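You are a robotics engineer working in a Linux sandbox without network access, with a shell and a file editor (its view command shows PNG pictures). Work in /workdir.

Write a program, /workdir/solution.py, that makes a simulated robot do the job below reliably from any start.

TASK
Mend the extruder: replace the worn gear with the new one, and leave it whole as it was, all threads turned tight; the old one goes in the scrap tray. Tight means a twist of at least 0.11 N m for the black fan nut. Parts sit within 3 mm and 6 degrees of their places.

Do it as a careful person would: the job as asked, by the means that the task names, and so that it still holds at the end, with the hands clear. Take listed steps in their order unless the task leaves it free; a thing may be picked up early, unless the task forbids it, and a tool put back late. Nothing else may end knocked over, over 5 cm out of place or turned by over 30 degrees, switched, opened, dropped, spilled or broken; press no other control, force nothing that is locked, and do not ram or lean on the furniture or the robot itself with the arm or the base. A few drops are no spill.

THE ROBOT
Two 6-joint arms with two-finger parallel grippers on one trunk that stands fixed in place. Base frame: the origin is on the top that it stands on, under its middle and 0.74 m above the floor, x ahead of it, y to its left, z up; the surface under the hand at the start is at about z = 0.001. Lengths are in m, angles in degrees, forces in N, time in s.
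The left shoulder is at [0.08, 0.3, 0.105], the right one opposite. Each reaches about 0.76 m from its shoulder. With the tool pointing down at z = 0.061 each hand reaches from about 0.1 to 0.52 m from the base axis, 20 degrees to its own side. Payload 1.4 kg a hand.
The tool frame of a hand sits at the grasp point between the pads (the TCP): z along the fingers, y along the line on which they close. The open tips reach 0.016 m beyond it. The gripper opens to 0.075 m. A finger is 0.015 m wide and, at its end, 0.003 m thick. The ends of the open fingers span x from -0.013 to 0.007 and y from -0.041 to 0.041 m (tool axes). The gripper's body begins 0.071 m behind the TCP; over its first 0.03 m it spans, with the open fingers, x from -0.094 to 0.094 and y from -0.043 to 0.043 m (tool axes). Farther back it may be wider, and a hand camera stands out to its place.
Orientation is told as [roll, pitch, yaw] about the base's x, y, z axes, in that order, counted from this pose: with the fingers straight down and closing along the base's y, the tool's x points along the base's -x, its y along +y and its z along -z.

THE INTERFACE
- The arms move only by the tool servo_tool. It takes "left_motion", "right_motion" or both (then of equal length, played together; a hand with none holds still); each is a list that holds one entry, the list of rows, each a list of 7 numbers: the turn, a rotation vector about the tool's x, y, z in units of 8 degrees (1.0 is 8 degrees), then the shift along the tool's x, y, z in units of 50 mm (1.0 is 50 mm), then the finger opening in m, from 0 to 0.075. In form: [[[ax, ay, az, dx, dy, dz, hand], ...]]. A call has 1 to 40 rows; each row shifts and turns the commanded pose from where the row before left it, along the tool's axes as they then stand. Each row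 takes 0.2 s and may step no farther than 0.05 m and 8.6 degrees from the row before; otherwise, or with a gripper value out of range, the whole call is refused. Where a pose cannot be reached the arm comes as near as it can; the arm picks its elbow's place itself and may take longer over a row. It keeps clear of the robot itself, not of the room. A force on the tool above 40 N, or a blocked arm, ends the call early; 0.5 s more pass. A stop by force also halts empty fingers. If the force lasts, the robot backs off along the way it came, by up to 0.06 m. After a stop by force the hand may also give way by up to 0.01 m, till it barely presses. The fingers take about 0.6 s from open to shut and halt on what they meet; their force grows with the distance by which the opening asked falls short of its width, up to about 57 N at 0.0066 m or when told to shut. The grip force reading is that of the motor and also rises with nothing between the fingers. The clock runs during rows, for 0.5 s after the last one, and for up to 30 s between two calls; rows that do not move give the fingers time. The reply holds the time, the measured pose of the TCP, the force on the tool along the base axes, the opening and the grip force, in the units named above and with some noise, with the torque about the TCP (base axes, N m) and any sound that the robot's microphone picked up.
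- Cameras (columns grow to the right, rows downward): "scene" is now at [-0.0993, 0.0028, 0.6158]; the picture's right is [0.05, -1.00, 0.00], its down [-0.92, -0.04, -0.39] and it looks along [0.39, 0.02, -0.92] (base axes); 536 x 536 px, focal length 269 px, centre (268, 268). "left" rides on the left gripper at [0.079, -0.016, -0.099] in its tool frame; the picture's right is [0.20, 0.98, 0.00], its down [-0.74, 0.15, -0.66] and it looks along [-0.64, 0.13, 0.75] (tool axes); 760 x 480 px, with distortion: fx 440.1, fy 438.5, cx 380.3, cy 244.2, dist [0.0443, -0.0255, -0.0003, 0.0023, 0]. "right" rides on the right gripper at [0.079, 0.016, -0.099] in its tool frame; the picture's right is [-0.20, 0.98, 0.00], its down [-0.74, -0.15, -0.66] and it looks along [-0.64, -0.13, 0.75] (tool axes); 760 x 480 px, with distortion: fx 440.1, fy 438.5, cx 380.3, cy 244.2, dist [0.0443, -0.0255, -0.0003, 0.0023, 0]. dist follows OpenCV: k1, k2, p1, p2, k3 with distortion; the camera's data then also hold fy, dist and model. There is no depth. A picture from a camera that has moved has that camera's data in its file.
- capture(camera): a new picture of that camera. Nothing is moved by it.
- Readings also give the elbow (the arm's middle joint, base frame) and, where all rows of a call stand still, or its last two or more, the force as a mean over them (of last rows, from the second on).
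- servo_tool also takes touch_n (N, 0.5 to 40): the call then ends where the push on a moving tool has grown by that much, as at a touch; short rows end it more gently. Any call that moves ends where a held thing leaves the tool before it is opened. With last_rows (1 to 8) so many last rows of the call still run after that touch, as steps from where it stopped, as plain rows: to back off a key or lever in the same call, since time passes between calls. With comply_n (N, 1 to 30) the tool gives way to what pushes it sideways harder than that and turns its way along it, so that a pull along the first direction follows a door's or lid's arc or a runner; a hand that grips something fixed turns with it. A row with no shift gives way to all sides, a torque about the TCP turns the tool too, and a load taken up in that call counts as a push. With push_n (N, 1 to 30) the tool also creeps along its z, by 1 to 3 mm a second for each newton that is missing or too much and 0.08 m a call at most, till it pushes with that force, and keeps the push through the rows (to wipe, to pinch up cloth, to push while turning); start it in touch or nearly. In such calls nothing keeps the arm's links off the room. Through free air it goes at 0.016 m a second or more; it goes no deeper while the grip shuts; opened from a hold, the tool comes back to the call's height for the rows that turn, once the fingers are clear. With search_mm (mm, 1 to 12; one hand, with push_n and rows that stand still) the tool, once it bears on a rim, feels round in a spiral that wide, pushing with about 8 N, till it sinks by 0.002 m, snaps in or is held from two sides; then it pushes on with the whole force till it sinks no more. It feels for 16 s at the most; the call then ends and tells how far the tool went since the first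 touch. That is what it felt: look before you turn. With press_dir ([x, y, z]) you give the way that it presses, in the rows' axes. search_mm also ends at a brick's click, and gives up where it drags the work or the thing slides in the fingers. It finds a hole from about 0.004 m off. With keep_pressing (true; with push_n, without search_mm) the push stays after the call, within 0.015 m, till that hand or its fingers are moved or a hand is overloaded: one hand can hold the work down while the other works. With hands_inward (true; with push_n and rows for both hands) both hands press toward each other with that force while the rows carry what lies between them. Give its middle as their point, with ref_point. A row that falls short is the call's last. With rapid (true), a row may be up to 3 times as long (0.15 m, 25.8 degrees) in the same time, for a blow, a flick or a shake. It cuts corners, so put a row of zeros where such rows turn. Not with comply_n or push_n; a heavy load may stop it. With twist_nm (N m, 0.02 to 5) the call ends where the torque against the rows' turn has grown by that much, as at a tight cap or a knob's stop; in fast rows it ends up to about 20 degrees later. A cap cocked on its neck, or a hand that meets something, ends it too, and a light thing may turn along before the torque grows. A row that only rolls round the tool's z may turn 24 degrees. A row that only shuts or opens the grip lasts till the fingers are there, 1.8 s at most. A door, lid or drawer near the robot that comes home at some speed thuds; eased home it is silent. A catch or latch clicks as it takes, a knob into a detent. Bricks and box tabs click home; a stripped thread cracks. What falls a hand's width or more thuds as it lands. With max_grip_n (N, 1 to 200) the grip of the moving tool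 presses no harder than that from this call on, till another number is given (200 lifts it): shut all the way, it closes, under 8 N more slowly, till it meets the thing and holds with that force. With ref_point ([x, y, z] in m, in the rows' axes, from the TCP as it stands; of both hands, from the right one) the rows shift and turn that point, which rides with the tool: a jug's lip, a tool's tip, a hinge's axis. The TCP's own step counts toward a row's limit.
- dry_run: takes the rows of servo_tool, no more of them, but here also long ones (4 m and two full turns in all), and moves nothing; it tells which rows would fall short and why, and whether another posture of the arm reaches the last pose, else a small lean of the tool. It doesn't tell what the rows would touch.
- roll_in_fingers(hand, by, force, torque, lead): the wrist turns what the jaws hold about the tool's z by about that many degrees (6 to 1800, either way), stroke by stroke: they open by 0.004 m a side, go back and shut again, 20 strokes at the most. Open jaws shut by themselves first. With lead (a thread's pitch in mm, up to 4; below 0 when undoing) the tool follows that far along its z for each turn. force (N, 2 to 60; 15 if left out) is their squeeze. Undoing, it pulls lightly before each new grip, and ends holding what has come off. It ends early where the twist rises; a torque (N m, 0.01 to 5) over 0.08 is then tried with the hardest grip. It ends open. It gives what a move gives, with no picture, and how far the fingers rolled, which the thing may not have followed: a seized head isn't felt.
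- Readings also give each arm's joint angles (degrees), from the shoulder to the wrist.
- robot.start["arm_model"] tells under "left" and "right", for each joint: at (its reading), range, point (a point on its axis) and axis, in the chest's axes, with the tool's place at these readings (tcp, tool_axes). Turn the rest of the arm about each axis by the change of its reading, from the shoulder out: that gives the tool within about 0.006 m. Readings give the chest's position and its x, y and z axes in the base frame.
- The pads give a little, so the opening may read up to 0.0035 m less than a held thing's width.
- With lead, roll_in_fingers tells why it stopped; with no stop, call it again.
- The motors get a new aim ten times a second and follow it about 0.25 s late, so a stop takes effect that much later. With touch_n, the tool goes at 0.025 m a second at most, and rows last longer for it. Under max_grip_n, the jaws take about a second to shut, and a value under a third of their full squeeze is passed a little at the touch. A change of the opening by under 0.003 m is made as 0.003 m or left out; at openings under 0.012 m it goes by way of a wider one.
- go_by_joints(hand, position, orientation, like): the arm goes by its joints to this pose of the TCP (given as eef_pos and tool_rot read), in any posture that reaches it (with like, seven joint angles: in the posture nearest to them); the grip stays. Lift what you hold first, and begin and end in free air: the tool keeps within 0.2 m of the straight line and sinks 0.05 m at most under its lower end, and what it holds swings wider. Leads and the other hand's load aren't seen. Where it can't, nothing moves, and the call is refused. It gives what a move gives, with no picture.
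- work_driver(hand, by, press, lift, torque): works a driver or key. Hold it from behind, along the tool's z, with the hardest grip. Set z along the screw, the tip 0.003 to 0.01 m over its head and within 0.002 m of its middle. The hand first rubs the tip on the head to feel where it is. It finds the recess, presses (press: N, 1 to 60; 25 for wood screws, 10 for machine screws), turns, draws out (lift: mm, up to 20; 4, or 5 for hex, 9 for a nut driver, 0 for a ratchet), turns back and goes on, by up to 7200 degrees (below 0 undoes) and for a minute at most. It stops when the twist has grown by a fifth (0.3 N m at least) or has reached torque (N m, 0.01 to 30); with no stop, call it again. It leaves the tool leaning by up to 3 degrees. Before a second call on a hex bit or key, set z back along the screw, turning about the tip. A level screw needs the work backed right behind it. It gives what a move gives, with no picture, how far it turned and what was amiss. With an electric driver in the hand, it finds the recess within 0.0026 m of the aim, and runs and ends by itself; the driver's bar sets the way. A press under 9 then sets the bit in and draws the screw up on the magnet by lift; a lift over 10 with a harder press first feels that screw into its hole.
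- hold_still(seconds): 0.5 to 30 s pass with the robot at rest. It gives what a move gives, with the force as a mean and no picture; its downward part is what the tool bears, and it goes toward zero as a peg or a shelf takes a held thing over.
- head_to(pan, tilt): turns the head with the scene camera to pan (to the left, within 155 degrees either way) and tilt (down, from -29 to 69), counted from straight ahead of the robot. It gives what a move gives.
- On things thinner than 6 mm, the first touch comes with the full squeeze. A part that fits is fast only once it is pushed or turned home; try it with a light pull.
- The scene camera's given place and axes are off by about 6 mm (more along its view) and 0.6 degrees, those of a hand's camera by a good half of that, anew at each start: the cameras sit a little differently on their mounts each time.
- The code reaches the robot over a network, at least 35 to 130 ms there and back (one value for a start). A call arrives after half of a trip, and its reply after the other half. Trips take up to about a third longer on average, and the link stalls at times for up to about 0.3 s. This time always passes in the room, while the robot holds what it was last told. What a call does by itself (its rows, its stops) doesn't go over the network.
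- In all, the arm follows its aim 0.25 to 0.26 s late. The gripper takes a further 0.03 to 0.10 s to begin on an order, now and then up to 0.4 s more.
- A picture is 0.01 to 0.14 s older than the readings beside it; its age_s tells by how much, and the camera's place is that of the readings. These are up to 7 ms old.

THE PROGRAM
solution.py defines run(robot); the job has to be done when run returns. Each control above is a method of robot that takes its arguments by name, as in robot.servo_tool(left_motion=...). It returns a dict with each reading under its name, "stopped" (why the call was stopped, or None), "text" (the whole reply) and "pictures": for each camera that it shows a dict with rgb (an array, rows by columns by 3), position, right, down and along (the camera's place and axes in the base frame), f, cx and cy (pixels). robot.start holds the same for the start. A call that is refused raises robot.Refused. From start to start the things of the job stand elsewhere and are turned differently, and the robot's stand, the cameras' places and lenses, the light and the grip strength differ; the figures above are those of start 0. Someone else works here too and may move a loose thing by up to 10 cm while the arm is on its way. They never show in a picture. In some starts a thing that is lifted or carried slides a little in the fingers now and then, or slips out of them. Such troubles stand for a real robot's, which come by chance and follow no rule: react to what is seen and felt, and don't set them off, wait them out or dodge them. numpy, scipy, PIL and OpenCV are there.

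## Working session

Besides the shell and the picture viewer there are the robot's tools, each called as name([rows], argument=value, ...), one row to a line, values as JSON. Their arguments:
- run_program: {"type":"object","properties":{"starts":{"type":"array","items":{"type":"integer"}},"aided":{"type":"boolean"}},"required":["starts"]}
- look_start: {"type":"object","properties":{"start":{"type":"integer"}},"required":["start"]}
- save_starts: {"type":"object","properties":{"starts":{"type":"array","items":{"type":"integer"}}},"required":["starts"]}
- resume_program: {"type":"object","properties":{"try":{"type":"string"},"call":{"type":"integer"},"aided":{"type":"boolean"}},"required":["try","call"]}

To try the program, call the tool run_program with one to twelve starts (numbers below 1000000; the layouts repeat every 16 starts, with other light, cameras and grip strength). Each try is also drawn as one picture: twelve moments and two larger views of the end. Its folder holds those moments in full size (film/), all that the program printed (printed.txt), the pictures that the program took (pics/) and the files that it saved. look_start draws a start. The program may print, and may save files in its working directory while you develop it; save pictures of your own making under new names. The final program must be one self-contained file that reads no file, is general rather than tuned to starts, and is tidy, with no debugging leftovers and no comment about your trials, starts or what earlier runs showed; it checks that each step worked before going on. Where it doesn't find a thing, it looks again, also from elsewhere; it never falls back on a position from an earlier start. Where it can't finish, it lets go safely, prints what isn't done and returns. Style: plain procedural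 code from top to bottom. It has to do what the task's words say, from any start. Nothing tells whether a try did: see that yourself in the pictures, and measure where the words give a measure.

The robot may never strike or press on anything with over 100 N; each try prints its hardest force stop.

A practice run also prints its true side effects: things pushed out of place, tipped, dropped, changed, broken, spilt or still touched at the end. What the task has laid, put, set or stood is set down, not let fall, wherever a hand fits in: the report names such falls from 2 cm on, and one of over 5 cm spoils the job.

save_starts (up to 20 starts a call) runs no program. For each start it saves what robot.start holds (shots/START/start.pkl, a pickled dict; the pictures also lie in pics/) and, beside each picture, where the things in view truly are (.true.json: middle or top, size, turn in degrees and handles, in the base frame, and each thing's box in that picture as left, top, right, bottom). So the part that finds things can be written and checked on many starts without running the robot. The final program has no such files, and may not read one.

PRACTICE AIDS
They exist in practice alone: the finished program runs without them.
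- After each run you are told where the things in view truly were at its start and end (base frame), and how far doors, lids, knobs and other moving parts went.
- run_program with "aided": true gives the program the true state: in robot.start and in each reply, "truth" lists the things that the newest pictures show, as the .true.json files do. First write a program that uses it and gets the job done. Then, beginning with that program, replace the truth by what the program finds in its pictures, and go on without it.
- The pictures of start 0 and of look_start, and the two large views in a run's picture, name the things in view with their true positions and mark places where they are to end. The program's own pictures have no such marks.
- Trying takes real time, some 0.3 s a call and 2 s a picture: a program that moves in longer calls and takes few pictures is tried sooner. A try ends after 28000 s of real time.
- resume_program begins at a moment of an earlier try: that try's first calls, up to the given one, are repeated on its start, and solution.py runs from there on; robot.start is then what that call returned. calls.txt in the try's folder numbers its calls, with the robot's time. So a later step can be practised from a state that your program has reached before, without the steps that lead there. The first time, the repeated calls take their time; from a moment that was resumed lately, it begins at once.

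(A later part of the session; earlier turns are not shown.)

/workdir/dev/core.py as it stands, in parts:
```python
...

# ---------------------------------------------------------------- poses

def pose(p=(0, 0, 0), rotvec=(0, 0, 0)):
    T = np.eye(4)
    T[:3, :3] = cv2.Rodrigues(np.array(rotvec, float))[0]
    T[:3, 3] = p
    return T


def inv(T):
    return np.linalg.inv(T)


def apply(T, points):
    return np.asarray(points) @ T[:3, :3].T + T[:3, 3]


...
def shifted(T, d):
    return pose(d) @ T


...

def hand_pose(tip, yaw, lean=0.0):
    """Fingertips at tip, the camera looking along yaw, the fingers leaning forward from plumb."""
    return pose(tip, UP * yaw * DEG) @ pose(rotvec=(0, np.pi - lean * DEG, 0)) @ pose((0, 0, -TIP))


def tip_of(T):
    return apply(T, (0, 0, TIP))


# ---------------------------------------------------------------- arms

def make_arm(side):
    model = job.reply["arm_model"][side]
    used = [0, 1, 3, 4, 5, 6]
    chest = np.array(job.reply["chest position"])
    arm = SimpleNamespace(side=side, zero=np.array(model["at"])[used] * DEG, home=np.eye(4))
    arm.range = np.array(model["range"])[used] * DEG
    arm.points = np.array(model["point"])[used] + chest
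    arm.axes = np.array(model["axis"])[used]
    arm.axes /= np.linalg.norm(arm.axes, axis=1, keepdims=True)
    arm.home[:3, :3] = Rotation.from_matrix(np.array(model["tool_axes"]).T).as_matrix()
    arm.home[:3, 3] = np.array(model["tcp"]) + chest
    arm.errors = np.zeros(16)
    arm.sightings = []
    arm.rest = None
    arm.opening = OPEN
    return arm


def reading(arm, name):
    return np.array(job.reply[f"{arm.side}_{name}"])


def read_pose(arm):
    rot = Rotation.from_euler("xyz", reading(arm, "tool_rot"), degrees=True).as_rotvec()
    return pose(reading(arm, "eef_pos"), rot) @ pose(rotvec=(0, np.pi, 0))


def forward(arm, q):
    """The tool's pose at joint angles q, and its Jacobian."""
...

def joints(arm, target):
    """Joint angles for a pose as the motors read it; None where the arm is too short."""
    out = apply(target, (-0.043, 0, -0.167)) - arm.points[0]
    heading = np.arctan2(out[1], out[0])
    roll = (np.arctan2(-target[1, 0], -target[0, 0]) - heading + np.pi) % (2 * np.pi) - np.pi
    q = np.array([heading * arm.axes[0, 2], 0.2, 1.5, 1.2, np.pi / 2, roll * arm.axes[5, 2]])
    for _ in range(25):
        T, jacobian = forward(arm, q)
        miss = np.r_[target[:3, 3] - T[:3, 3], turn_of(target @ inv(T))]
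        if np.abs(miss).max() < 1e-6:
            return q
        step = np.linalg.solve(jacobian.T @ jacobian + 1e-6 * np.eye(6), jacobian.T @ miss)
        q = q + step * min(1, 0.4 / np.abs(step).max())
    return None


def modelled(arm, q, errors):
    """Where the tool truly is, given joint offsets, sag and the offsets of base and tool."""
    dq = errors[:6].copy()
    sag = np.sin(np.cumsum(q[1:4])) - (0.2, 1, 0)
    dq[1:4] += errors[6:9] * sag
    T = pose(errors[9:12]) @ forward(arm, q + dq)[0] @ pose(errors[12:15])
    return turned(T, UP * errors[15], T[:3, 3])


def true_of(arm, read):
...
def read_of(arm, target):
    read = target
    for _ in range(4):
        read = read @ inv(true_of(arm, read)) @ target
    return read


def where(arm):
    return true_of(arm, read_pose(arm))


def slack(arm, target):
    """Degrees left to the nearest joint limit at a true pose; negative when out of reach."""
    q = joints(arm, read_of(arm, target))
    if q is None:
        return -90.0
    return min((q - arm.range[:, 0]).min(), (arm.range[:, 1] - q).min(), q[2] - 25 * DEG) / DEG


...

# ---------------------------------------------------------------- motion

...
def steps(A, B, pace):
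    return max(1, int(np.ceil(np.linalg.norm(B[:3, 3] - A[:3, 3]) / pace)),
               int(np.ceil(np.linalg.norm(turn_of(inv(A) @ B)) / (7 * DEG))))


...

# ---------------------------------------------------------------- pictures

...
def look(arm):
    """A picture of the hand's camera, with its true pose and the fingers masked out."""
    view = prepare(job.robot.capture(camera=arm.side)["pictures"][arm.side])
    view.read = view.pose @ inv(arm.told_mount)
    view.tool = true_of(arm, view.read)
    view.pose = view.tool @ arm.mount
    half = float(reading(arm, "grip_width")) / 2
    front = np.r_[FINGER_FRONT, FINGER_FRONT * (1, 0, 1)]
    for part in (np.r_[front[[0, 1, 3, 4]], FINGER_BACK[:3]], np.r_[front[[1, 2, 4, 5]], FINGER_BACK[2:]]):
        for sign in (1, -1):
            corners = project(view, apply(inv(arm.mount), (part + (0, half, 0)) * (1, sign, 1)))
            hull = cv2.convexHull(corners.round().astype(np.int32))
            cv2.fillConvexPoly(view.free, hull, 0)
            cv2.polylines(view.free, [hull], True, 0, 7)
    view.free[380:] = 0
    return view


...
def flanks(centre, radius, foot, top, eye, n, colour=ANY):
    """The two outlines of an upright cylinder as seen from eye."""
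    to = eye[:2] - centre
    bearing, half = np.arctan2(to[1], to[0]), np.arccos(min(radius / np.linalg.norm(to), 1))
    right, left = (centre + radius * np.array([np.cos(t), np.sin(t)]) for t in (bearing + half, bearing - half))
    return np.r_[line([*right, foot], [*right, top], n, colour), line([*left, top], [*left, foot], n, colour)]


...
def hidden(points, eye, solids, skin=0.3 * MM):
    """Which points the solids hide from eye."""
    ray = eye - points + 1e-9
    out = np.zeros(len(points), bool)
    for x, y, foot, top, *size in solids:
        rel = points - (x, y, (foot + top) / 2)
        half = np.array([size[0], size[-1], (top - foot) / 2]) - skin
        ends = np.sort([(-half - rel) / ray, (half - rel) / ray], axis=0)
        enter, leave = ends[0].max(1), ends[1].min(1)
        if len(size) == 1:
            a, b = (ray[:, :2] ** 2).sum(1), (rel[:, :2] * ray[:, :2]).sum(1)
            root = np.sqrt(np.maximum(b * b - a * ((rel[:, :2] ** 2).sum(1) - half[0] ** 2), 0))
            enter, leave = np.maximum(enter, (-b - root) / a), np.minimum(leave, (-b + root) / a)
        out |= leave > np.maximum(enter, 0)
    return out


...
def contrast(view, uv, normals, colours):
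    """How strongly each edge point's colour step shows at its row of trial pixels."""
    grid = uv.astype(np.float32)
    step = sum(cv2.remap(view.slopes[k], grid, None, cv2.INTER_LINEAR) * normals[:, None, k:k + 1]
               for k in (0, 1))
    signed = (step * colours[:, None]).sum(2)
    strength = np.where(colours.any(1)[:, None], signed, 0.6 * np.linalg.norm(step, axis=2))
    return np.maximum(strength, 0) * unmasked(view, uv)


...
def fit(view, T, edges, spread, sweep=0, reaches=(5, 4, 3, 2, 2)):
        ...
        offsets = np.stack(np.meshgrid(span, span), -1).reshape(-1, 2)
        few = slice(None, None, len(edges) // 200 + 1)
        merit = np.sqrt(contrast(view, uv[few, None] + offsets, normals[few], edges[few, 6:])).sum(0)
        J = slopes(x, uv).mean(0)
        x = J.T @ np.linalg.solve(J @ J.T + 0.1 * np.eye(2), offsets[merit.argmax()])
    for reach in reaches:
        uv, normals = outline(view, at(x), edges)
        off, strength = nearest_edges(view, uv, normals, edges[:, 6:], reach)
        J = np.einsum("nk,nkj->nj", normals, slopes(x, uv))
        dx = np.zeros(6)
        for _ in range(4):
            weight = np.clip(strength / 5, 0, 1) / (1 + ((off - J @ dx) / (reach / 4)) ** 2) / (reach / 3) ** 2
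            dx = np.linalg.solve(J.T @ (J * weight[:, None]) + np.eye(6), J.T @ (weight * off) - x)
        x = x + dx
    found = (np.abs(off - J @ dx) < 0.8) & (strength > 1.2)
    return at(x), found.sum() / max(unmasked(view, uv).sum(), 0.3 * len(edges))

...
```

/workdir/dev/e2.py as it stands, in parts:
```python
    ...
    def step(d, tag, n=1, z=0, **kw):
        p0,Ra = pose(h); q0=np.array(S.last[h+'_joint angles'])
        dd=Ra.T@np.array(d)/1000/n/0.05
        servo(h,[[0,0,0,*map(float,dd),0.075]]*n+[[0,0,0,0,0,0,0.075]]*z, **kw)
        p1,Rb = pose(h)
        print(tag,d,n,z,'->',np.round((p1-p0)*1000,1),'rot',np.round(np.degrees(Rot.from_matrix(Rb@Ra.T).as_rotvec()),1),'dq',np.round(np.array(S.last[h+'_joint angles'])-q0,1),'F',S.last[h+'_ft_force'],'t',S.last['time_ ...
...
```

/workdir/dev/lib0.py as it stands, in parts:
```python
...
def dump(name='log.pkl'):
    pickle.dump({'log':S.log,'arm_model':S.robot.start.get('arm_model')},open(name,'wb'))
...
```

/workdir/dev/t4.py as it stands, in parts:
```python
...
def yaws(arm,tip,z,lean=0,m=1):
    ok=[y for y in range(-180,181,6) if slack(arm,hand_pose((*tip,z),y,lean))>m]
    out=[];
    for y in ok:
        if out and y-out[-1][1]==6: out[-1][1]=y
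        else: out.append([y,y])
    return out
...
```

View /workdir/pics/m.png

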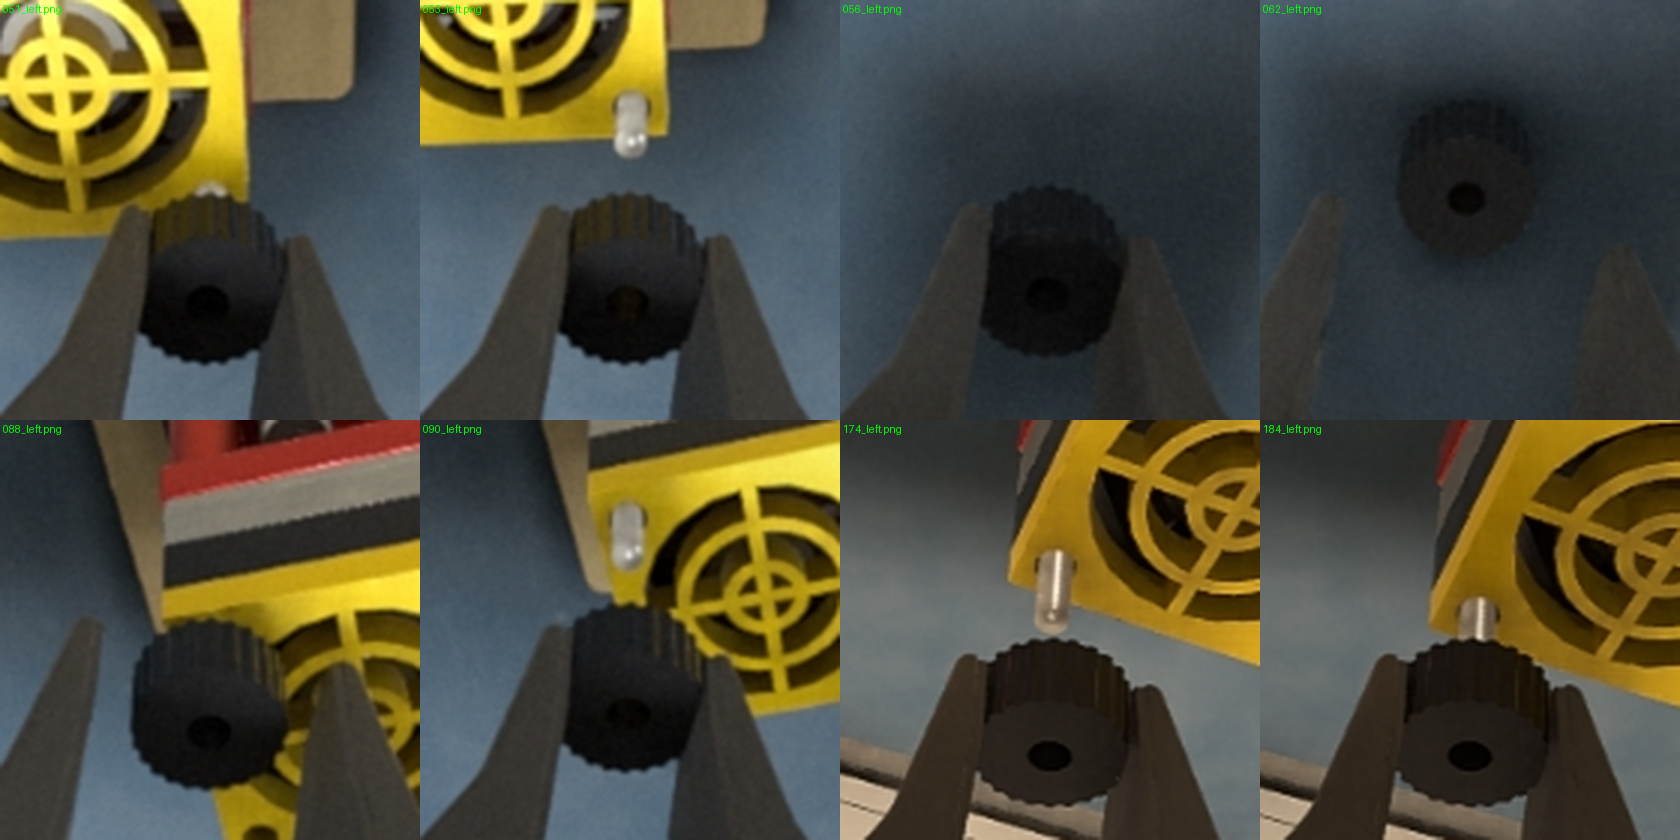

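```bash
cd /workdir/dev
python - <<'E'
s=open('core.py').read()
def part(a,b): return s[s.index(a):s.index(b)]
head='''"""Mend the extruder: strip it, scrap the worn gear, fit the new one and build it up again.

One arm does the work, a part at a time. It first measures its own errors against the extruder, and
looks again before every grasp and after every release. Lengths are in metres, and poses are 4 x 4
matrices. A "read" pose is what the motors report, every other pose is a true one.
"""
from types import SimpleNamespace

import cv2
import numpy as np
from scipy import fft
from scipy.optimize import least_squares
from scipy.spatial.transform import Rotation

MM = 0.001
DEG = np.pi / 180
UP = np.array([0.0, 0.0, 1.0])
OPEN = 0.075

# The extruder in its own frame, whose origin lies under the motor shaft at table level.
STUDS = np.array([[0.016, -0.016], [-0.016, 0.016]])
STUD_TOP = 0.125
SHAFT_TOP = 0.082
BOARD = (0.040, 0.060, 0.0108)
PITCH = 0.7 * MM
TIGHT = 0.2

# The table with or without a mat on it, and the scrap tray's half length, half width and rim.
FLOOR = 0.001
TRAY = (0.054, 0.042, 0.023)
TRAY_FLOOR = 0.006

# The fingers in the tool frame with the jaws shut: outer front edge and inner back edge.
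TIP = 0.016
FINGER_FRONT = np.array([[5.6, 2.8, 15.2], [5.6, 7.5, -11], [5.7, 25.2, -53]]) * MM
FINGER_BACK = np.array([[-6.1, 0, 15.2], [-10.1, 0, 11], [-20, 0, -1], [-55.3, 2.7, -39]]) * MM

# Colour steps across an edge (inside minus outside); ANY takes every kind of step.
ANY, LIGHT, YELLOW, WOOD, RED, BLUE, STEEL = np.array(
    [[0, 0, 0], [0.4, 0.4, 0.4], [0.5, 0.5, -1], [0.8, 0.2, -0.7], [1, -0.6, -0.4], [-1, -0.2, 1.2], [-0.5, 0, 1]])

job = SimpleNamespace()


class Mishap(Exception):
    """A step went wrong, but may be tried again."""


class Trouble(Exception):
    """The job cannot be finished."""


'''
poses=part('# ---------------------------------------------------------------- poses','# ---------------------------------------------------------------- arms')
poses=poses.replace('''def hand_pose(''','''def upright(p, yaw):
    return pose(p, UP * yaw * DEG)


def yaw_of(T):
    return np.arctan2(T[1, 0] - T[0, 1], T[0, 0] + T[1, 1]) / DEG


def tilt_of(T):
    return np.arccos(np.clip(T[2, 2], -1, 1)) / DEG


def wrapped(angle, period=360):
    return (angle + period / 2) % period - period / 2


def hand_pose(''').replace('pose(tip, UP * yaw * DEG) @','upright(tip, yaw) @')
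poses+='''def facing(T):
    """The yaw of a hand's pose."""
    return np.arctan2(-T[0, 1], T[1, 1]) / DEG


'''
arms=part('# ---------------------------------------------------------------- arms','# ---------------------------------------------------------------- motion')
arms=arms.replace('model = job.reply["arm_model"][side]','model = job.robot.start["arm_model"][side]').replace('job.reply["chest position"]','job.robot.start["chest position"]')
arms=arms.replace('''    dq = errors[:6].copy()
    sag = np.sin(np.cumsum(q[1:4])) - (0.2, 1, 0)
    dq[1:4] += errors[6:9] * sag
    T = pose(errors[9:12]) @ forward(arm, q + dq)[0] @ pose(errors[12:15])''','''    T = pose(errors[9:12]) @ forward(arm, q + joint_errors(q, errors))[0] @ pose(errors[12:15])''')
arms=arms.replace('''def modelled(''','''def joint_errors(q, errors):
    sag = errors[6:9] * (np.sin(np.cumsum(q[1:4])) - (0.2, 1, 0))
    return errors[:6] + np.r_[0, sag, 0, 0]


def modelled(''')
arms=arms.replace('''    q = joints(arm, read_of(arm, target))
    if q is None:
        return -90.0
''','''    q = joints(arm, shifted(target, -arm.errors[9:12]))
    if q is None:
        return -90.0
    q = q - joint_errors(q, arm.errors)
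''')
arms=arms.replace('''def joints(arm, target):''','''def bearing_of(arm, point):
    """The direction in which the arm reaches out to a point."""
    return np.arctan2(point[1] - arm.points[0, 1], point[0] - arm.points[0, 0]) / DEG


def joints(arm, target):''').replace('''    out = apply(target, (-0.043, 0, -0.167)) - arm.points[0]
    heading = np.arctan2(out[1], out[0])
    roll = (np.arctan2(-target[1, 0], -target[0, 0]) - heading + np.pi) % (2 * np.pi) - np.pi
    q = np.array([heading * arm.axes[0, 2], 0.2, 1.5, 1.2, np.pi / 2, roll * arm.axes[5, 2]])
    for _ in range(25):''','''    heading = bearing_of(arm, apply(target, (-0.043, 0, -0.167)))
    roll = wrapped(facing(target) - heading)
    q = np.array([heading * arm.axes[0, 2], 12, 86, 70, 90, roll * arm.axes[5, 2]]) * DEG
    for _ in range(16):''')
open('p1.py','w').write(head+poses+arms.rstrip()+'\n')
E
cat > p2.py <<'E'
# ---------------------------------------------------------------- pictures

def prepare(picture):
    view = SimpleNamespace(rgb=picture["rgb"], pose=np.eye(4))
    axes = np.column_stack([picture["right"], picture["down"], picture["along"]])
    view.pose[:3, :3] = Rotation.from_matrix(axes).as_matrix()
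    view.pose[:3, 3] = picture["position"]
    view.focal = np.array([picture["f"], picture.get("fy", picture["f"])])
    view.centre = np.array([picture["cx"], picture["cy"]]) - 0.5
    view.dist = np.array(picture.get("dist", np.zeros(5)), float)
    view.smooth = cv2.GaussianBlur(view.rgb.astype(np.float32), (0, 0), 0.8)
    view.slopes = [cv2.Sobel(view.smooth, -1, 1 - k, k, ksize=1) / 2 for k in (0, 1)]
    view.free = np.zeros(view.rgb.shape[:2], np.uint8)
    view.free[6:-4, 4:-4] = 1
    return view


def capture(camera):
    return prepare(job.robot.capture(camera=camera)["pictures"][camera])


def pixels(view, points):
    points = apply(inv(view.pose), points)
    depth = np.maximum(points[..., 2], 0.01)
    x, y = np.clip(points[..., 0] / depth, -1.5, 1.5), np.clip(points[..., 1] / depth, -1.5, 1.5)
    k1, k2, p1, p2, k3 = view.dist
    r2 = x * x + y * y
    gain = 1 + r2 * (k1 + r2 * (k2 + r2 * k3))
    bent = [x * gain + 2 * p1 * x * y + p2 * (r2 + 2 * x * x),
            y * gain + 2 * p2 * x * y + p1 * (r2 + 2 * y * y)]
    return np.stack(bent, -1) * view.focal + view.centre


def mask_out(view, points, margin=3):
    hull = cv2.convexHull(pixels(view, points).round().astype(np.int32))
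    cv2.fillConvexPoly(view.free, hull, 0)
    cv2.polylines(view.free, [hull], True, 0, 2 * margin + 1)


def unmasked(view, uv):
    height, width = view.free.shape
    at = np.clip(uv.round(), 0, (width - 1, height - 1)).astype(int)
    return view.free[at[..., 1], at[..., 0]] > 0


def colours(view, points):
    return cv2.remap(view.smooth, pixels(view, points).astype(np.float32), None, cv2.INTER_LINEAR)


def look(arm):
    """A picture of the hand's camera, with its true pose and the fingers masked out."""
    view = capture(arm.side)
    view.read = view.pose @ inv(arm.told_mount)
    view.tool = true_of(arm, view.read)
    view.pose = view.tool @ arm.mount
    front = np.r_[FINGER_FRONT, FINGER_FRONT * (1, 0, 1)]
    for piece in (np.r_[front[[0, 1, 3, 4]], FINGER_BACK[:3]], np.r_[front[[1, 2, 4, 5]], FINGER_BACK[2:]]):
        for sign in (1, -1):
            mask_out(view, apply(view.tool, (piece + (0, width(arm) / 2, 0)) * (1, sign, 1)))
    view.free[380:] = 0
    return view


def from_above(view, centre, reach, step):
    """The picture as seen from straight above the level of centre; x runs down the rows."""
    span = np.arange(-reach, reach, step)
    places = np.stack(np.meshgrid(span, span, [0.0], indexing="ij"), -1)[:, :, 0] + centre
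    return cv2.GaussianBlur(colours(view, places), (0, 0), 0.8), unmasked(view, pixels(view, places)), places


# ---------------------------------------------------------------- edge models
# An edge model has a row for each point: place, direction (the inside lies to its left, seen from
# above) and colour step. A solid is (x, y, foot, top, radius) or (x, y, foot, top, half x, half y).

def line(a, b, n, colour=ANY):
    a, b = np.array(a, float), np.array(b, float)
    share = (np.arange(n) + 0.5) / n
    return np.c_[a + np.outer(share, b - a), np.tile(np.r_[(b - a) / np.linalg.norm(b - a), colour], (n, 1))]


def arc(centre, radius, n, colour=ANY, start=0, end=360):
    t = (start + (end - start) * (np.arange(n) + 0.5) / n) * DEG
    out = np.c_[np.cos(t), np.sin(t), 0 * t]
    return np.c_[centre + radius * out, np.sign(end - start) * np.cross(UP, out), np.tile(colour, (n, 1))]


def box(hx, hy, z, n, colour=ANY, inset=1.5 * MM):
    corners = np.array([[-hx, -hy, z], [hx, -hy, z], [hx, hy, z], [-hx, hy, z]])
    sides = []
    for a, b in zip(corners, np.roll(corners, -1, 0)):
        cut = inset * (b - a) / np.linalg.norm(b - a)
        sides.append(line(a + cut, b - cut, n, colour))
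    return np.vstack(sides)


def flanks(centre, radius, foot, top, eye, n, colour=ANY):
    """The two outlines of an upright cylinder as seen from eye."""
    to = eye[:2] - centre
    way, half = np.arctan2(to[1], to[0]), np.arccos(min(radius / np.linalg.norm(to), 1))
    right, left = (centre + radius * np.array([np.cos(t), np.sin(t)]) for t in (way + half, way - half))
    return np.r_[line([*right, foot], [*right, top], n, colour), line([*left, top], [*left, foot], n, colour)]


def moved(T, edges):
    return np.c_[apply(T, edges[:, :3]), edges[:, 3:6] @ T[:3, :3].T, edges[:, 6:]]


def hidden(points, eye, solids, skin=0.3 * MM):
    """Which points the solids hide from eye."""
    ray = eye - points + 1e-9
    out = np.zeros(len(points), bool)
    for x, y, foot, top, *size in solids:
        rel = points - (x, y, (foot + top) / 2)
        half = np.array([size[0], size[-1], (top - foot) / 2]) - skin
        ends = np.sort([(-half - rel) / ray, (half - rel) / ray], axis=0)
        enter, leave = ends[0].max(1), ends[1].min(1)
        if len(size) == 1:
            a, b = (ray[:, :2] ** 2).sum(1), (rel[:, :2] * ray[:, :2]).sum(1)
            root = np.sqrt(np.maximum(b * b - a * ((rel[:, :2] ** 2).sum(1) - half[0] ** 2), 0))
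            enter, leave = np.maximum(enter, (-b - root) / a), np.minimum(leave, (-b + root) / a)
        out |= leave > np.maximum(enter, 0)
    return out


def outline(view, edges):
    """The pixels of an edge model, and their inward normals."""
    uv = pixels(view, edges[:, :3])
    along = pixels(view, edges[:, :3] + 0.1 * MM * edges[:, 3:6]) - uv
    along /= np.linalg.norm(along, axis=1, keepdims=True) + 1e-12
    return uv, np.c_[along[:, 1], -along[:, 0]]


def contrast(view, uv, normals, steps):
    """How strongly each edge point's colour step shows at its row of trial pixels."""
    grid = uv.astype(np.float32)
    rise = sum(cv2.remap(view.slopes[k], grid, None, cv2.INTER_LINEAR) * normals[:, None, k:k + 1] for k in (0, 1))
    strength = np.where(steps.any(1)[:, None], (rise * steps[:, None]).sum(2), 0.6 * np.linalg.norm(rise, axis=2))
    return np.maximum(strength, 0) * unmasked(view, uv)


def nearest_edges(view, uv, normals, steps, reach):
    """The distance along its normal from each point to the best edge near it, and that edge's strength."""
    s = np.arange(-reach - 0.5, reach + 0.6, 0.5)
    r = contrast(view, uv[:, None] + s[:, None] * normals[:, None], normals, steps)
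    peak = (r[:, 1:-1] >= r[:, :-2]) & (r[:, 1:-1] > r[:, 2:]) & (r[:, :-2] * r[:, 2:] > 0)
    merit = peak * np.sqrt(r[:, 1:-1]) * np.exp(-(s[1:-1] / reach) ** 2)
    i, k = np.arange(len(r)), merit.argmax(1) + 1
    a, b, c = r[i, k - 1], r[i, k], r[i, k + 1]
    return s[k] + 0.25 * (a - c) / np.minimum(a - 2 * b + c, -1e-6), b * (merit.max(1) > 0)


def fit(view, edges, pivot, spread, sweep=0, reaches=(5, 4, 3, 2, 2)):
    """Move an edge model onto the picture's edges; returns that move and the share of edges found.

    spread is the doubt in the model's six freedoms (mm and degrees, along and about the axes of
    pivot), and sweep the pixels by which it may be off as a whole.
    """
    spread = np.array(spread) * np.repeat([MM, DEG], 3)

    def move(x):
        return pivot @ pose(x[:3] * spread[:3], x[3:] * spread[3:]) @ inv(pivot)

    def slopes(x, uv):
        return np.stack([pixels(view, apply(move(x + 0.01 * e), edges[:, :3])) - uv for e in np.eye(6)], 2) / 0.01

    x = np.zeros(6)
    if len(edges) < 6:
        return np.eye(4), 0.0
    if sweep:
        uv, normals = outline(view, edges)
        span = np.arange(-sweep, sweep + 0.1, 1.5)
        offsets = np.stack(np.meshgrid(span, span), -1).reshape(-1, 2)
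        few = slice(None, None, len(edges) // 200 + 1)
        merit = np.sqrt(contrast(view, uv[few, None] + offsets, normals[few], edges[few, 6:])).sum(0)
        J = slopes(x, uv).mean(0)
        x = J.T @ np.linalg.solve(J @ J.T + 0.1 * np.eye(2), offsets[merit.argmax()])
    for reach in reaches:
        uv, normals = outline(view, moved(move(x), edges))
        off, strength = nearest_edges(view, uv, normals, edges[:, 6:], reach)
        J = np.einsum("nk,nkj->nj", normals, slopes(x, uv))
        dx = np.zeros(6)
        for _ in range(4):
            weight = np.clip(strength / 4, 0, 1) / (1 + ((off - J @ dx) / (reach / 4)) ** 2) / (reach / 3) ** 2
            dx = np.linalg.solve(J.T @ (J * weight[:, None]) + np.eye(6), J.T @ (weight * off) - x)
        x = x + dx
    found = (np.abs(off - J @ dx) < 0.8) & (strength > 1.2)
    return move(x), found.sum() / max(unmasked(view, uv).sum(), 0.4 * len(edges))


def matches(view, edges, centre, reach, yaws, step, count):
    """The best places and yaws for a flat edge model, standing at the level of centre."""
    top = edges[0, 2] * UP
    picture, valid, places = from_above(view, centre + top, reach, step)
    rise = np.gradient(picture, axis=0) + 1j * np.gradient(picture, axis=1)
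    size = fft.next_fast_len(len(picture) + int(np.abs(edges[:, :2]).max() * 1.5 / step))
    fields = []
    for colour in np.unique(edges[:, 6:], axis=0):
        field, order = (rise @ colour, 1) if colour.any() else ((rise * rise).mean(2), 2)
        field = (valid * field / (np.abs(field) + 1.5 ** order)).astype(np.complex64)
        fields.append((edges[(edges[:, 6:] == colour).all(1)], order, fft.fft2(field, (size, size))))
    scores = []
    for yaw in yaws:
        total = 0
        for chosen, order, spectrum in fields:
            chosen = moved(upright((0, 0, 0), yaw), chosen)
            stamp = np.zeros((size, size), np.complex64)
            np.add.at(stamp, tuple((chosen[:, :2] / step).round().astype(int).T), (1j * chosen[:, 3] - chosen[:, 4]) ** order)
            total = total + spectrum * np.conj(fft.fft2(stamp))
        scores.append(fft.ifft2(total).real[:len(picture), :len(picture)] / len(edges))
    score, turn = np.max(scores, 0), np.argmax(scores, 0)
    best = []
    for _ in range(count):
        row, column = np.unravel_index(score.argmax(), score.shape)
        best.append((upright(places[row, column] - top, yaws[turn[row, column]]), score[row, column]))
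        cv2.circle(score, (int(column), int(row)), int(max(0.6 * np.abs(edges[:, :2]).max() / step, 3)), -1, -1)
    return best
E
cat > p3.py <<'E'
# ---------------------------------------------------------------- the parts
# A part's own frame has its origin in the middle of its foot.

def holes(z, radius, colour, corners=((1, 1), (-1, -1), (1, -1), (-1, 1))):
    return np.vstack([arc((0.016 * x, 0.016 * y, z), radius, 8, -colour) for x, y in corners])


def guard_face(z):
    quarter = [arc(UP * z, r * MM, n, YELLOW, a, b) for r, n, a, b in
               ((3.8, 2, 65, 25), (5.95, 3, 22, 68), (10.25, 5, 78, 12), (12.45, 6, 10, 80), (16.7, 7, 82, 8))]
    for near, far in ((7 * MM, 9 * MM), (13.3 * MM, 15.5 * MM)):
        quarter += [line((near, -1.1 * MM, z), (far, -1.1 * MM, z), 2, YELLOW),
                    line((far, 1.1 * MM, z), (near, 1.1 * MM, z), 2, YELLOW)]
    quarters = [moved(upright((0, 0, 0), 90 * k), np.vstack(quarter)) for k in range(4)]
    return np.vstack(quarters + [holes(z, 2.3 * MM, YELLOW), box(0.0205, 0.0205, z, 10, YELLOW)])


def fan_face(z):
    return np.vstack([box(0.0205, 0.0205, z, 12), holes(z, 2.5 * MM, ANY), arc(UP * z, 17.4 * MM, 20),
                      arc(UP * z, 7.57 * MM, 32, LIGHT)])


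def sink_face(z):
    fins = []
    for y in np.array([-19.95, -10.38, -6.92, -3.46, 0, 3.46, 6.92, 10.38, 19.95]) * MM:
        fins += [line((-0.018, y - 0.76 * MM, z), (0.018, y - 0.76 * MM, z), 5, LIGHT),
                 line((0.018, y + 0.76 * MM, z), (-0.018, y + 0.76 * MM, z), 5, LIGHT),
                 line((0.0205, y - 0.3 * MM, z), (0.0205, y + 0.3 * MM, z), 3, LIGHT),
                 line((-0.0205, y + 0.3 * MM, z), (-0.0205, y - 0.3 * MM, z), 3, LIGHT)]
    return np.vstack(fins)


def cover_face(z):
    return np.vstack([box(0.021, 0.021, z, 14, RED), holes(z, 2.55 * MM, ANY), arc(UP * z, 3.17 * MM, 10)])


def bearing_face(z):
    return np.vstack([arc(UP * z, 7.96 * MM, 20), arc(UP * z, 6.55 * MM, 24, BLUE), arc(UP * z, 4.2 * MM, 16, -BLUE)])


def gear_face(z):
    return np.vstack([arc(UP * z, 8.65 * MM, 36), arc(UP * z, 2.8 * MM, 14, -LIGHT)])


def nut_face(z):
    return np.vstack([arc(UP * z, 8.3 * MM, 32), arc(UP * z, 2.2 * MM, 12, -LIGHT)])


def make_part(name, face, half, height, seat, bite):
    """bite is how far under the part's top the fingertips take hold."""
    part = SimpleNamespace(name=name, half=half * MM, height=height * MM, bite=bite * MM, seat=pose(seat))
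    part.kind = face.__name__.replace("_face", "")
    part.face = face(part.height)
    part.round = part.half < 0.015
    part.period = 180 if part.kind == "sink" else 90
    part.place, part.pose = "seat", job.extruder @ part.seat
    return part


def solid_of(part, at=(0, 0, 0)):
    return (at[0], at[1], at[2], at[2] + part.height, *[part.half] * (1 if part.round else 2))


def corners_of(part, P):
    ring = arc((0, 0, 0), part.half, 12) if part.round else box(part.half, part.half, 0, 4, inset=-0.3 * part.half)
    ring = np.clip(ring[:, :3], -part.half, part.half)
    return apply(P, np.r_[ring, ring + UP * part.height])


def part_edges(part, P, view):
    """The edges that a part at pose P shows to a camera."""
    eye = apply(inv(P), view.pose[:3, 3])
    if part.round:
        foot, colour = (3 * MM, -LIGHT) if part.kind == "nut" else (0, ANY)
        way = np.arctan2(eye[1], eye[0]) / DEG
        sides = np.r_[arc(UP * foot, part.half, 16, colour, way - 80, way + 80),
                      flanks(np.zeros(2), part.half, foot, part.height, eye, 4, colour)]
    else:
        sides = box(part.half, part.half, 0, 12)
        if part.kind == "sink":
            sides = np.r_[sides, holes(3 * MM, 2.7 * MM, ANY)]
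            sides = sides[(sides[:, 2] == 0) | (sides[:, 0] * eye[0] > 0)]
        sides = sides[(sides[:, 2] > 0) | ~hidden(sides[:, :3], eye, [solid_of(part)])]
    return moved(P, np.r_[part.face, sides])


def looks_like(part, P, view):
    """Whether the top of a thing at P has the part's colour."""
    radius = {"guard": 19, "cover": 12, "fan": 4, "sink": 10, "bearing": 5.4, "gear": 5.7, "nut": 5.3}[part.kind]
    rings = [arc(UP * part.height, r, 24)[:, :3] for r in (radius * MM, 1.2 * part.half + 0.003)]
    (red, green, blue), around = np.median(colours(view, apply(P, rings)), axis=1) + 3
    bright = (red + green + blue) / around.sum()
    return {"guard": green > 1.15 * blue, "cover": red > 1.3 * green, "fan": bright > 1, "sink": bright > 1,
            "bearing": blue > 1.15 * red, "gear": red > 1.15 * blue or bright > 1.6,
            "nut": bright < 1.25 and red < 1.45 * blue}[part.kind]


# ---------------------------------------------------------------- the extruder

def seated():
    return [part for part in job.parts if part.place == "seat"]


def extruder_solids(without=None):
    solids = [(0, 0, 0.010, 0.024, 0.0255, 0.0255), (0, 0, 0.024, 0.055, 0.021, 0.021), (0, 0, 0.055, SHAFT_TOP, 0.0025),
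              (0.0005, -0.0145, 0.055, 0.068, 0.005), (-0.0025, 0.0165, 0.055, 0.067, 0.0075, 0.004),
              (0, 0.025, 0.057, 0.065, 0.004, 0.005)]
    for stud in STUDS:
        solids += [(*stud, 0.055, 0.078, 0.0045), (*stud, 0.078, STUD_TOP - MM, 0.002)]
    return solids + [solid_of(part, part.seat[:3, 3]) for part in seated() if part is not without]


def in_view(view, edges, without=None):
    """The edges that the extruder does not hide."""
    home = inv(job.extruder)
    return edges[~hidden(apply(home, edges[:, :3]), apply(home, view.pose[:3, 3]), extruder_solids(without))]


def board_edges():
    return box(*BOARD, 16, WOOD, 6 * MM)


def extruder_edges(view, without=None):
    eye = apply(inv(job.extruder), view.pose[:3, 3])
    edges = [board_edges(), box(0.0211, 0.0211, 0.055, 14, RED)]
    edges += [arc((0, y, 0.0113), 4.25 * MM, 10, STEEL) for y in (0.048, -0.048)]
    for stud in STUDS:
        edges += [arc((*stud, 0.078), 4.5 * MM, 14), flanks(stud, 1.8 * MM, 0.082, 0.111, eye, 8),
                  flanks(stud, 2.03 * MM, 0.115, 0.122, eye, 6)]
    edges = [moved(job.extruder, np.vstack(edges))]
    edges += [part_edges(part, job.extruder @ part.seat, view) for part in seated()
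              if part is not without and part.kind != "nut"]
    return in_view(view, np.vstack(edges))
E
python - <<'E'
s=open('/workdir/dev/p1.py').read()
s=s.replace('''def read_pose(arm):''','''def width(arm):
    return float(reading(arm, "grip_width"))


def read_pose(arm):''')
open('/workdir/dev/p1.py','w').write(s)
E
cat > dbg.py <<'E'
# ---- development helpers
import pickle, base64, os, time
np.set_printoptions(precision=2, suppress=True, linewidth=200)
DBG = SimpleNamespace(n=0, calls=0, truth=[], pics=0)
def note(*a):
    print(f"[{DBG.calls} {job.reply.get('time_s'):.0f}]", *[(round(float(x), 3) if isinstance(x, (float, np.floating)) else x) for x in a], flush=True)
def overlay(view, edges, z=2, colour=(0, 255, 0)):
    im = cv2.resize(view.rgb, None, fx=z, fy=z, interpolation=cv2.INTER_CUBIC)
    uv = pixels(view, edges[:, :3])
    for u, ok in zip(uv * z + (z - 1) / 2, unmasked(view, uv)):
        cv2.circle(im, (int(round(u[0])), int(round(u[1]))), 1, colour if ok else (255, 0, 255), -1)
    return im
def draw(view, edges, tag=''):
    DBG.n += 1
    im = overlay(view, edges)
    if view.rgb.shape[1] > 700 and tag not in ('far',): im = im[:640, 440:1080]
    cv2.imwrite(f"fit_{DBG.calls:04d}_{DBG.n:03d}_{tag}.jpg", im[:, :, ::-1])
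def rel(T):
    return (T[:3, 3] - job.extruder[:3, 3]) / MM
def state(arm, tag=''):
    T = where(arm); r = job.reply
    note(tag, 'tip', (tip_of(T) - job.extruder[:3, 3]) / MM, 'yaw %.1f' % facing(T), 'F', reading(arm, 'ft_force'), 'Mz', reading(arm, 'moment')[2], 'g', r[arm.side + '_grip_width'], r[arm.side + '_finger_force'], (r['stopped'] or '')[:90])
class Counting:
    def __init__(s, robot): s.r = robot; s.start = robot.start; s.Refused = robot.Refused
    def __getattr__(s, k):
        f = getattr(s.r, k)
        def g(**kw):
            DBG.calls += 1
            r = f(**kw)
            if r.get('truth') is not None and k == 'capture': DBG.truth = r['truth']
            if k != 'capture':
                extra = [l for l in r['text'].split('\n') if l.strip() and not l.startswith(('left_', 'right_', 'chest', 'head', 'time_s', 'left joints', 'right joints')) and 'changed by as much' not in l]
                if extra: note('   >>', ' | '.join(extra)[:300])
            return r
        return g
def truth(part):
    for t in DBG.truth:
        if 'centre' in t and part.name.split()[-1] in t['name'].split()[-1:] and (part.kind != 'gear' or part.name == t['name']):
            note('     truth', t['name'], (np.array(t['centre']) - UP * part.height / 2 - job.extruder[:3, 3]) / MM, t['yaw'], t['tilt'])
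def checkpoint():
    d = {k: v for k, v in vars(job).items() if k not in ('robot',)}
    d['reply'] = {k: v for k, v in job.reply.items() if k != 'pictures'}
    pickle.dump(d, open(f"state_{DBG.calls}.pkl", "wb")); note('checkpoint', DBG.calls)
E
cat > off.py <<'E'
# offline helpers: from off import *
import sys, json, pickle, glob, os
for _k in range(1, 8):
    if os.path.exists(f'/workdir/dev/p{_k}.py'): exec(compile(open(f'/workdir/dev/p{_k}.py').read(), f'p{_k}.py', 'exec'))
exec(open('/workdir/dev/dbg.py').read())
def state_of(run, call):
    vars(job).update(pickle.load(open(f'/workdir/runs/{run}/state_{call}.pkl', 'rb'))); return job.arm
def raw(run, n, cam='left'):
    f = f'/workdir/runs/{run}/pics/{n:03d}_{cam}'
    p = json.load(open(f + '.json')); p['rgb'] = cv2.imread(f + '.png')[:, :, ::-1].copy(); return p
def load(run, n, arm, opening=0.05):
    job.robot = SimpleNamespace(capture=lambda camera: {'pictures': {camera: raw(run, n, camera)}})
    job.reply[arm.side + '_grip_width'] = opening
    return look(arm)
def sheet(ims, cols, name='m'):
    while len(ims) % cols: ims.append(ims[0] * 0)
    cv2.imwrite(f'/workdir/pics/{name}.png', np.vstack([np.hstack(ims[i:i + cols]) for i in range(0, len(ims), cols)])[:, :, ::-1])
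def zoom(view, edges, half=70, z=3):
    im = overlay(view, edges, z); c = (pixels(view, edges[:, :3].mean(0)) * z).astype(int); h = half * z
    im = cv2.copyMakeBorder(im, h, h, h, h, cv2.BORDER_CONSTANT); c = np.clip(c, 0, (im.shape[1] - 2 * h, im.shape[0] - 2 * h))
    return im[c[1]:c[1] + 2 * h, c[0]:c[0] + 2 * h].copy()
E
cat > t7.py <<'E'
from off import *
import time
def parts():
    job.parts=[make_part('worn gear',gear_face,8.65,14,(0,0,.055),4),make_part('bearing',bearing_face,8,8,(0,0,.069),6),make_part('cover',cover_face,21,8,(0,0,.078),6),make_part('sink',sink_face,20.6,11,(0,0,.086),8),make_part('fan',fan_face,20.5,10,(0,0,.097),8),make_part('guard',guard_face,20.5,6,(0,0,.107),4.5),make_part('nut',nut_face,8.35,12,(0,0,.113),8)]
    for p in job.parts: p.place='table'
    return {p.kind:p for p in job.parts}
ims=[]
for run,st,n,op,kinds in [('006_start7',197,62,.029,'nut'),('006_start7',197,125,.054,'guard'),('006_start7',197,152,.054,'fan'),('006_start7',197,180,.054,'sink'),('006_start7',197,204,.055,'cover'),('007_start7',283,249,.029,'bearing'),('007_start7',283,284,.03,'gear nut'),('007_start7',283,302,.05,'gear'),('006_start7',197,214,.05,'guard sink fan cover nut gear bearing'),('007_start7',283,279,.016,'nut bearing fan sink')]:
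    arm=state_of(run,st); P=parts(); v=load(run,n,arm,op)
    tip=tip_of(v.tool); ray=tip-v.pose[:3,3]; c=tip+ray*(FLOOR-tip[2])/ray[2]
    for k in kinds.split():
        p=P[k]; t=time.time()
        M=matches(v,p.face,c,.15,[0] if p.round else np.arange(0,p.period,7.5),.8*MM,3); t=time.time()-t
        out=[]
        for Q,s in M:
            ed=in_view(v,part_edges(p,Q,v)); mv,sh=fit(v,ed,Q,(2,2,1,.5,.5,0 if p.round else 4),0,(4,3,2,2))
            out.append((rel(mv@Q),round(float(s),2),round(float(sh),2),bool(looks_like(p,mv@Q,v))))
            if len(out)==1: ims.append(zoom(v,moved(mv,ed),70,2))
        print(n,k,'%.2fs'%t,*out)
sheet(ims,5)
E
python t7.py
```

```text
62 nut 0.06s (array([-68.43, 120.03,   1.94]), 0.72, 0.84, True) (array([-34.61,   5.55,   1.28]), 0.5, 0.34, False) (array([-3.45, 52.1 ,  0.97]), 0.49, 0.31, True)
125 guard 0.12s (array([ -2.21, 129.89,   2.07]), 0.94, 1.0, True) (array([-21.69, 129.98,   2.08]), 0.21, 0.24, True) (array([-12.73, 140.77,   1.83]), 0.21, 0.15, True)
152 fan 0.09s (array([ -0.05, 209.68,   1.2 ]), 0.83, 0.88, True) (array([ -2.81, 129.74,  -2.45]), 0.82, 0.57, True) (array([-16.97, 137.29,   0.22]), 0.23, 0.19, True)
180 sink 0.13s (array([ 79.35, 129.05,   1.96]), 0.85, 0.9, True) (array([ 76.71, 112.43,   0.33]), 0.44, 0.31, True) (array([ 77.2 , 143.11,  -0.81]), 0.43, 0.41, True)
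204 cover 0.09s (array([ 80.06, 210.2 ,   1.35]), 0.95, 0.93, True) (array([ 76.64, 129.81,   2.23]), 0.37, 0.34, False) (array([ 68.27, 210.23,   1.3 ]), 0.28, 0.3, True)
249 bearing 0.04s (array([-71.15, 200.18,   0.33]), 0.95, 0.93, True) (array([  0.76, 201.18,   0.92]), 0.3, 0.26, False) (array([ 13.3 , 199.89,   0.86]), 0.24, 0.28, False)
284 gear 0.03s (array([-74.16, 197.66,   0.04]), 0.96, 0.34, True) (array([-114.31,  138.51,    0.46]), 0.95, 0.95, True) (array([-68.85, 118.57,  -0.23]), 0.79, 0.49, False)
284 nut 0.03s (array([-72.87, 198.73,   0.5 ]), 0.99, 0.51, False) (array([-113.55,  138.65,    1.83]), 0.96, 0.35, False) (array([-68.69, 118.69,   1.37]), 0.87, 0.78, False)
302 gear 0.03s (array([-160.58, -105.  ,    0.31]), 0.98, 0.93, True) (array([ -2.46, -55.03,   0.42]), 0.42, 0.32, True) (array([-162.81,  -99.66,    0.81]), 0.38, 0.35, True)
214 guard 0.08s (array([ -0.94, 131.56,   0.7 ]), 0.41, 0.77, True) (array([-20.77, 131.29,   1.11]), 0.17, 0.17, False) (array([18.08, 10.75,  1.  ]), 0.14, 0.0, False)
214 sink 0.11s (array([ 81.23, 131.19,   1.3 ]), 0.79, 0.85, True) (array([ 81.38, 117.96,   0.88]), 0.39, 0.55, True) (array([ 81.43, 145.04,   1.  ]), 0.38, 0.55, True)
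214 fan 0.09s (array([ -0.74, 128.07,   1.12]), 0.45, 0.53, True) (array([16.2 , 21.67,  0.91]), 0.37, 0.43, True) (array([ 81.89, 131.2 ,   0.96]), 0.33, 0.56, True)
214 cover 0.09s (array([ 82.34, 133.96,   1.  ]), 0.51, 0.62, False) (array([ -1.27, 129.96,   0.8 ]), 0.42, 0.56, False) (array([ 5.28, 10.75,  1.  ]), 0.38, 0.0, True)
214 nut 0.03s (array([-67.71, 121.51,   1.42]), 0.84, 0.96, True) (array([-69.64, 160.68,   1.46]), 0.84, 0.81, True) (array([17.28, 22.75,  1.  ]), 0.8, 0.0, False)
214 gear 0.03s (array([-69.46, 159.88,   0.16]), 0.84, 0.61, False) (array([-67.72, 120.88,   0.06]), 0.81, 0.5, False) (array([16.48, 22.75,  1.  ]), 0.76, 0.0, True)
214 bearing 0.04s (array([18.88, 29.15,  1.  ]), 0.5, 0.0, True) (array([14.88, 27.55,  1.  ]), 0.47, 0.0, True) (array([20.48, 25.15,  1.  ]), 0.47, 0.0, True)
279 nut 0.03s (array([-72.5 , 198.86,   0.16]), 0.99, 0.59, False) (array([-70.17, 159.05,   1.39]), 0.54, 0.87, False) (array([  1.71, 202.18,   1.09]), 0.52, 0.38, False)
279 bearing 0.04s (array([-69.97, 199.54,   0.98]), 0.97, 0.87, True) (array([ 13.99, 212.66,   0.89]), 0.38, 0.48, False) (array([  0.84, 203.7 ,   1.07]), 0.35, 0.19, False)
279 fan 0.08s (array([  7.47, 212.35,   1.08]), 0.8, 0.47, True) (array([ -8.67, 210.42,   0.7 ]), 0.3, 0.27, True) (array([ 12.4 , 227.2 ,   1.42]), 0.27, 0.25, True)
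279 sink 0.10s (array([  4.58, 210.82,   2.79]), 0.41, 0.45, True) (array([-25.1 ,  -5.9 ,   1.37]), 0.33, 0.41, False) (array([  5.98, 221.31,   1.66]), 0.31, 0.41, True)/workdir/dev/off.py:19: RuntimeWarning: Mean of empty slice.
  im = overlay(view, edges, z); c = (pixels(view, edges[:, :3].mean(0)) * z).astype(int); h = half * z
numpy/_core/_methods.py:136: RuntimeWarning: invalid value encountered in divide
  ret = um.true_divide(
/workdir/dev/off.py:19: RuntimeWarning: invalid value encountered in cast
  im = overlay(view, edges, z); c = (pixels(view, edges[:, :3].mean(0)) * z).astype(int); h = half * z
```

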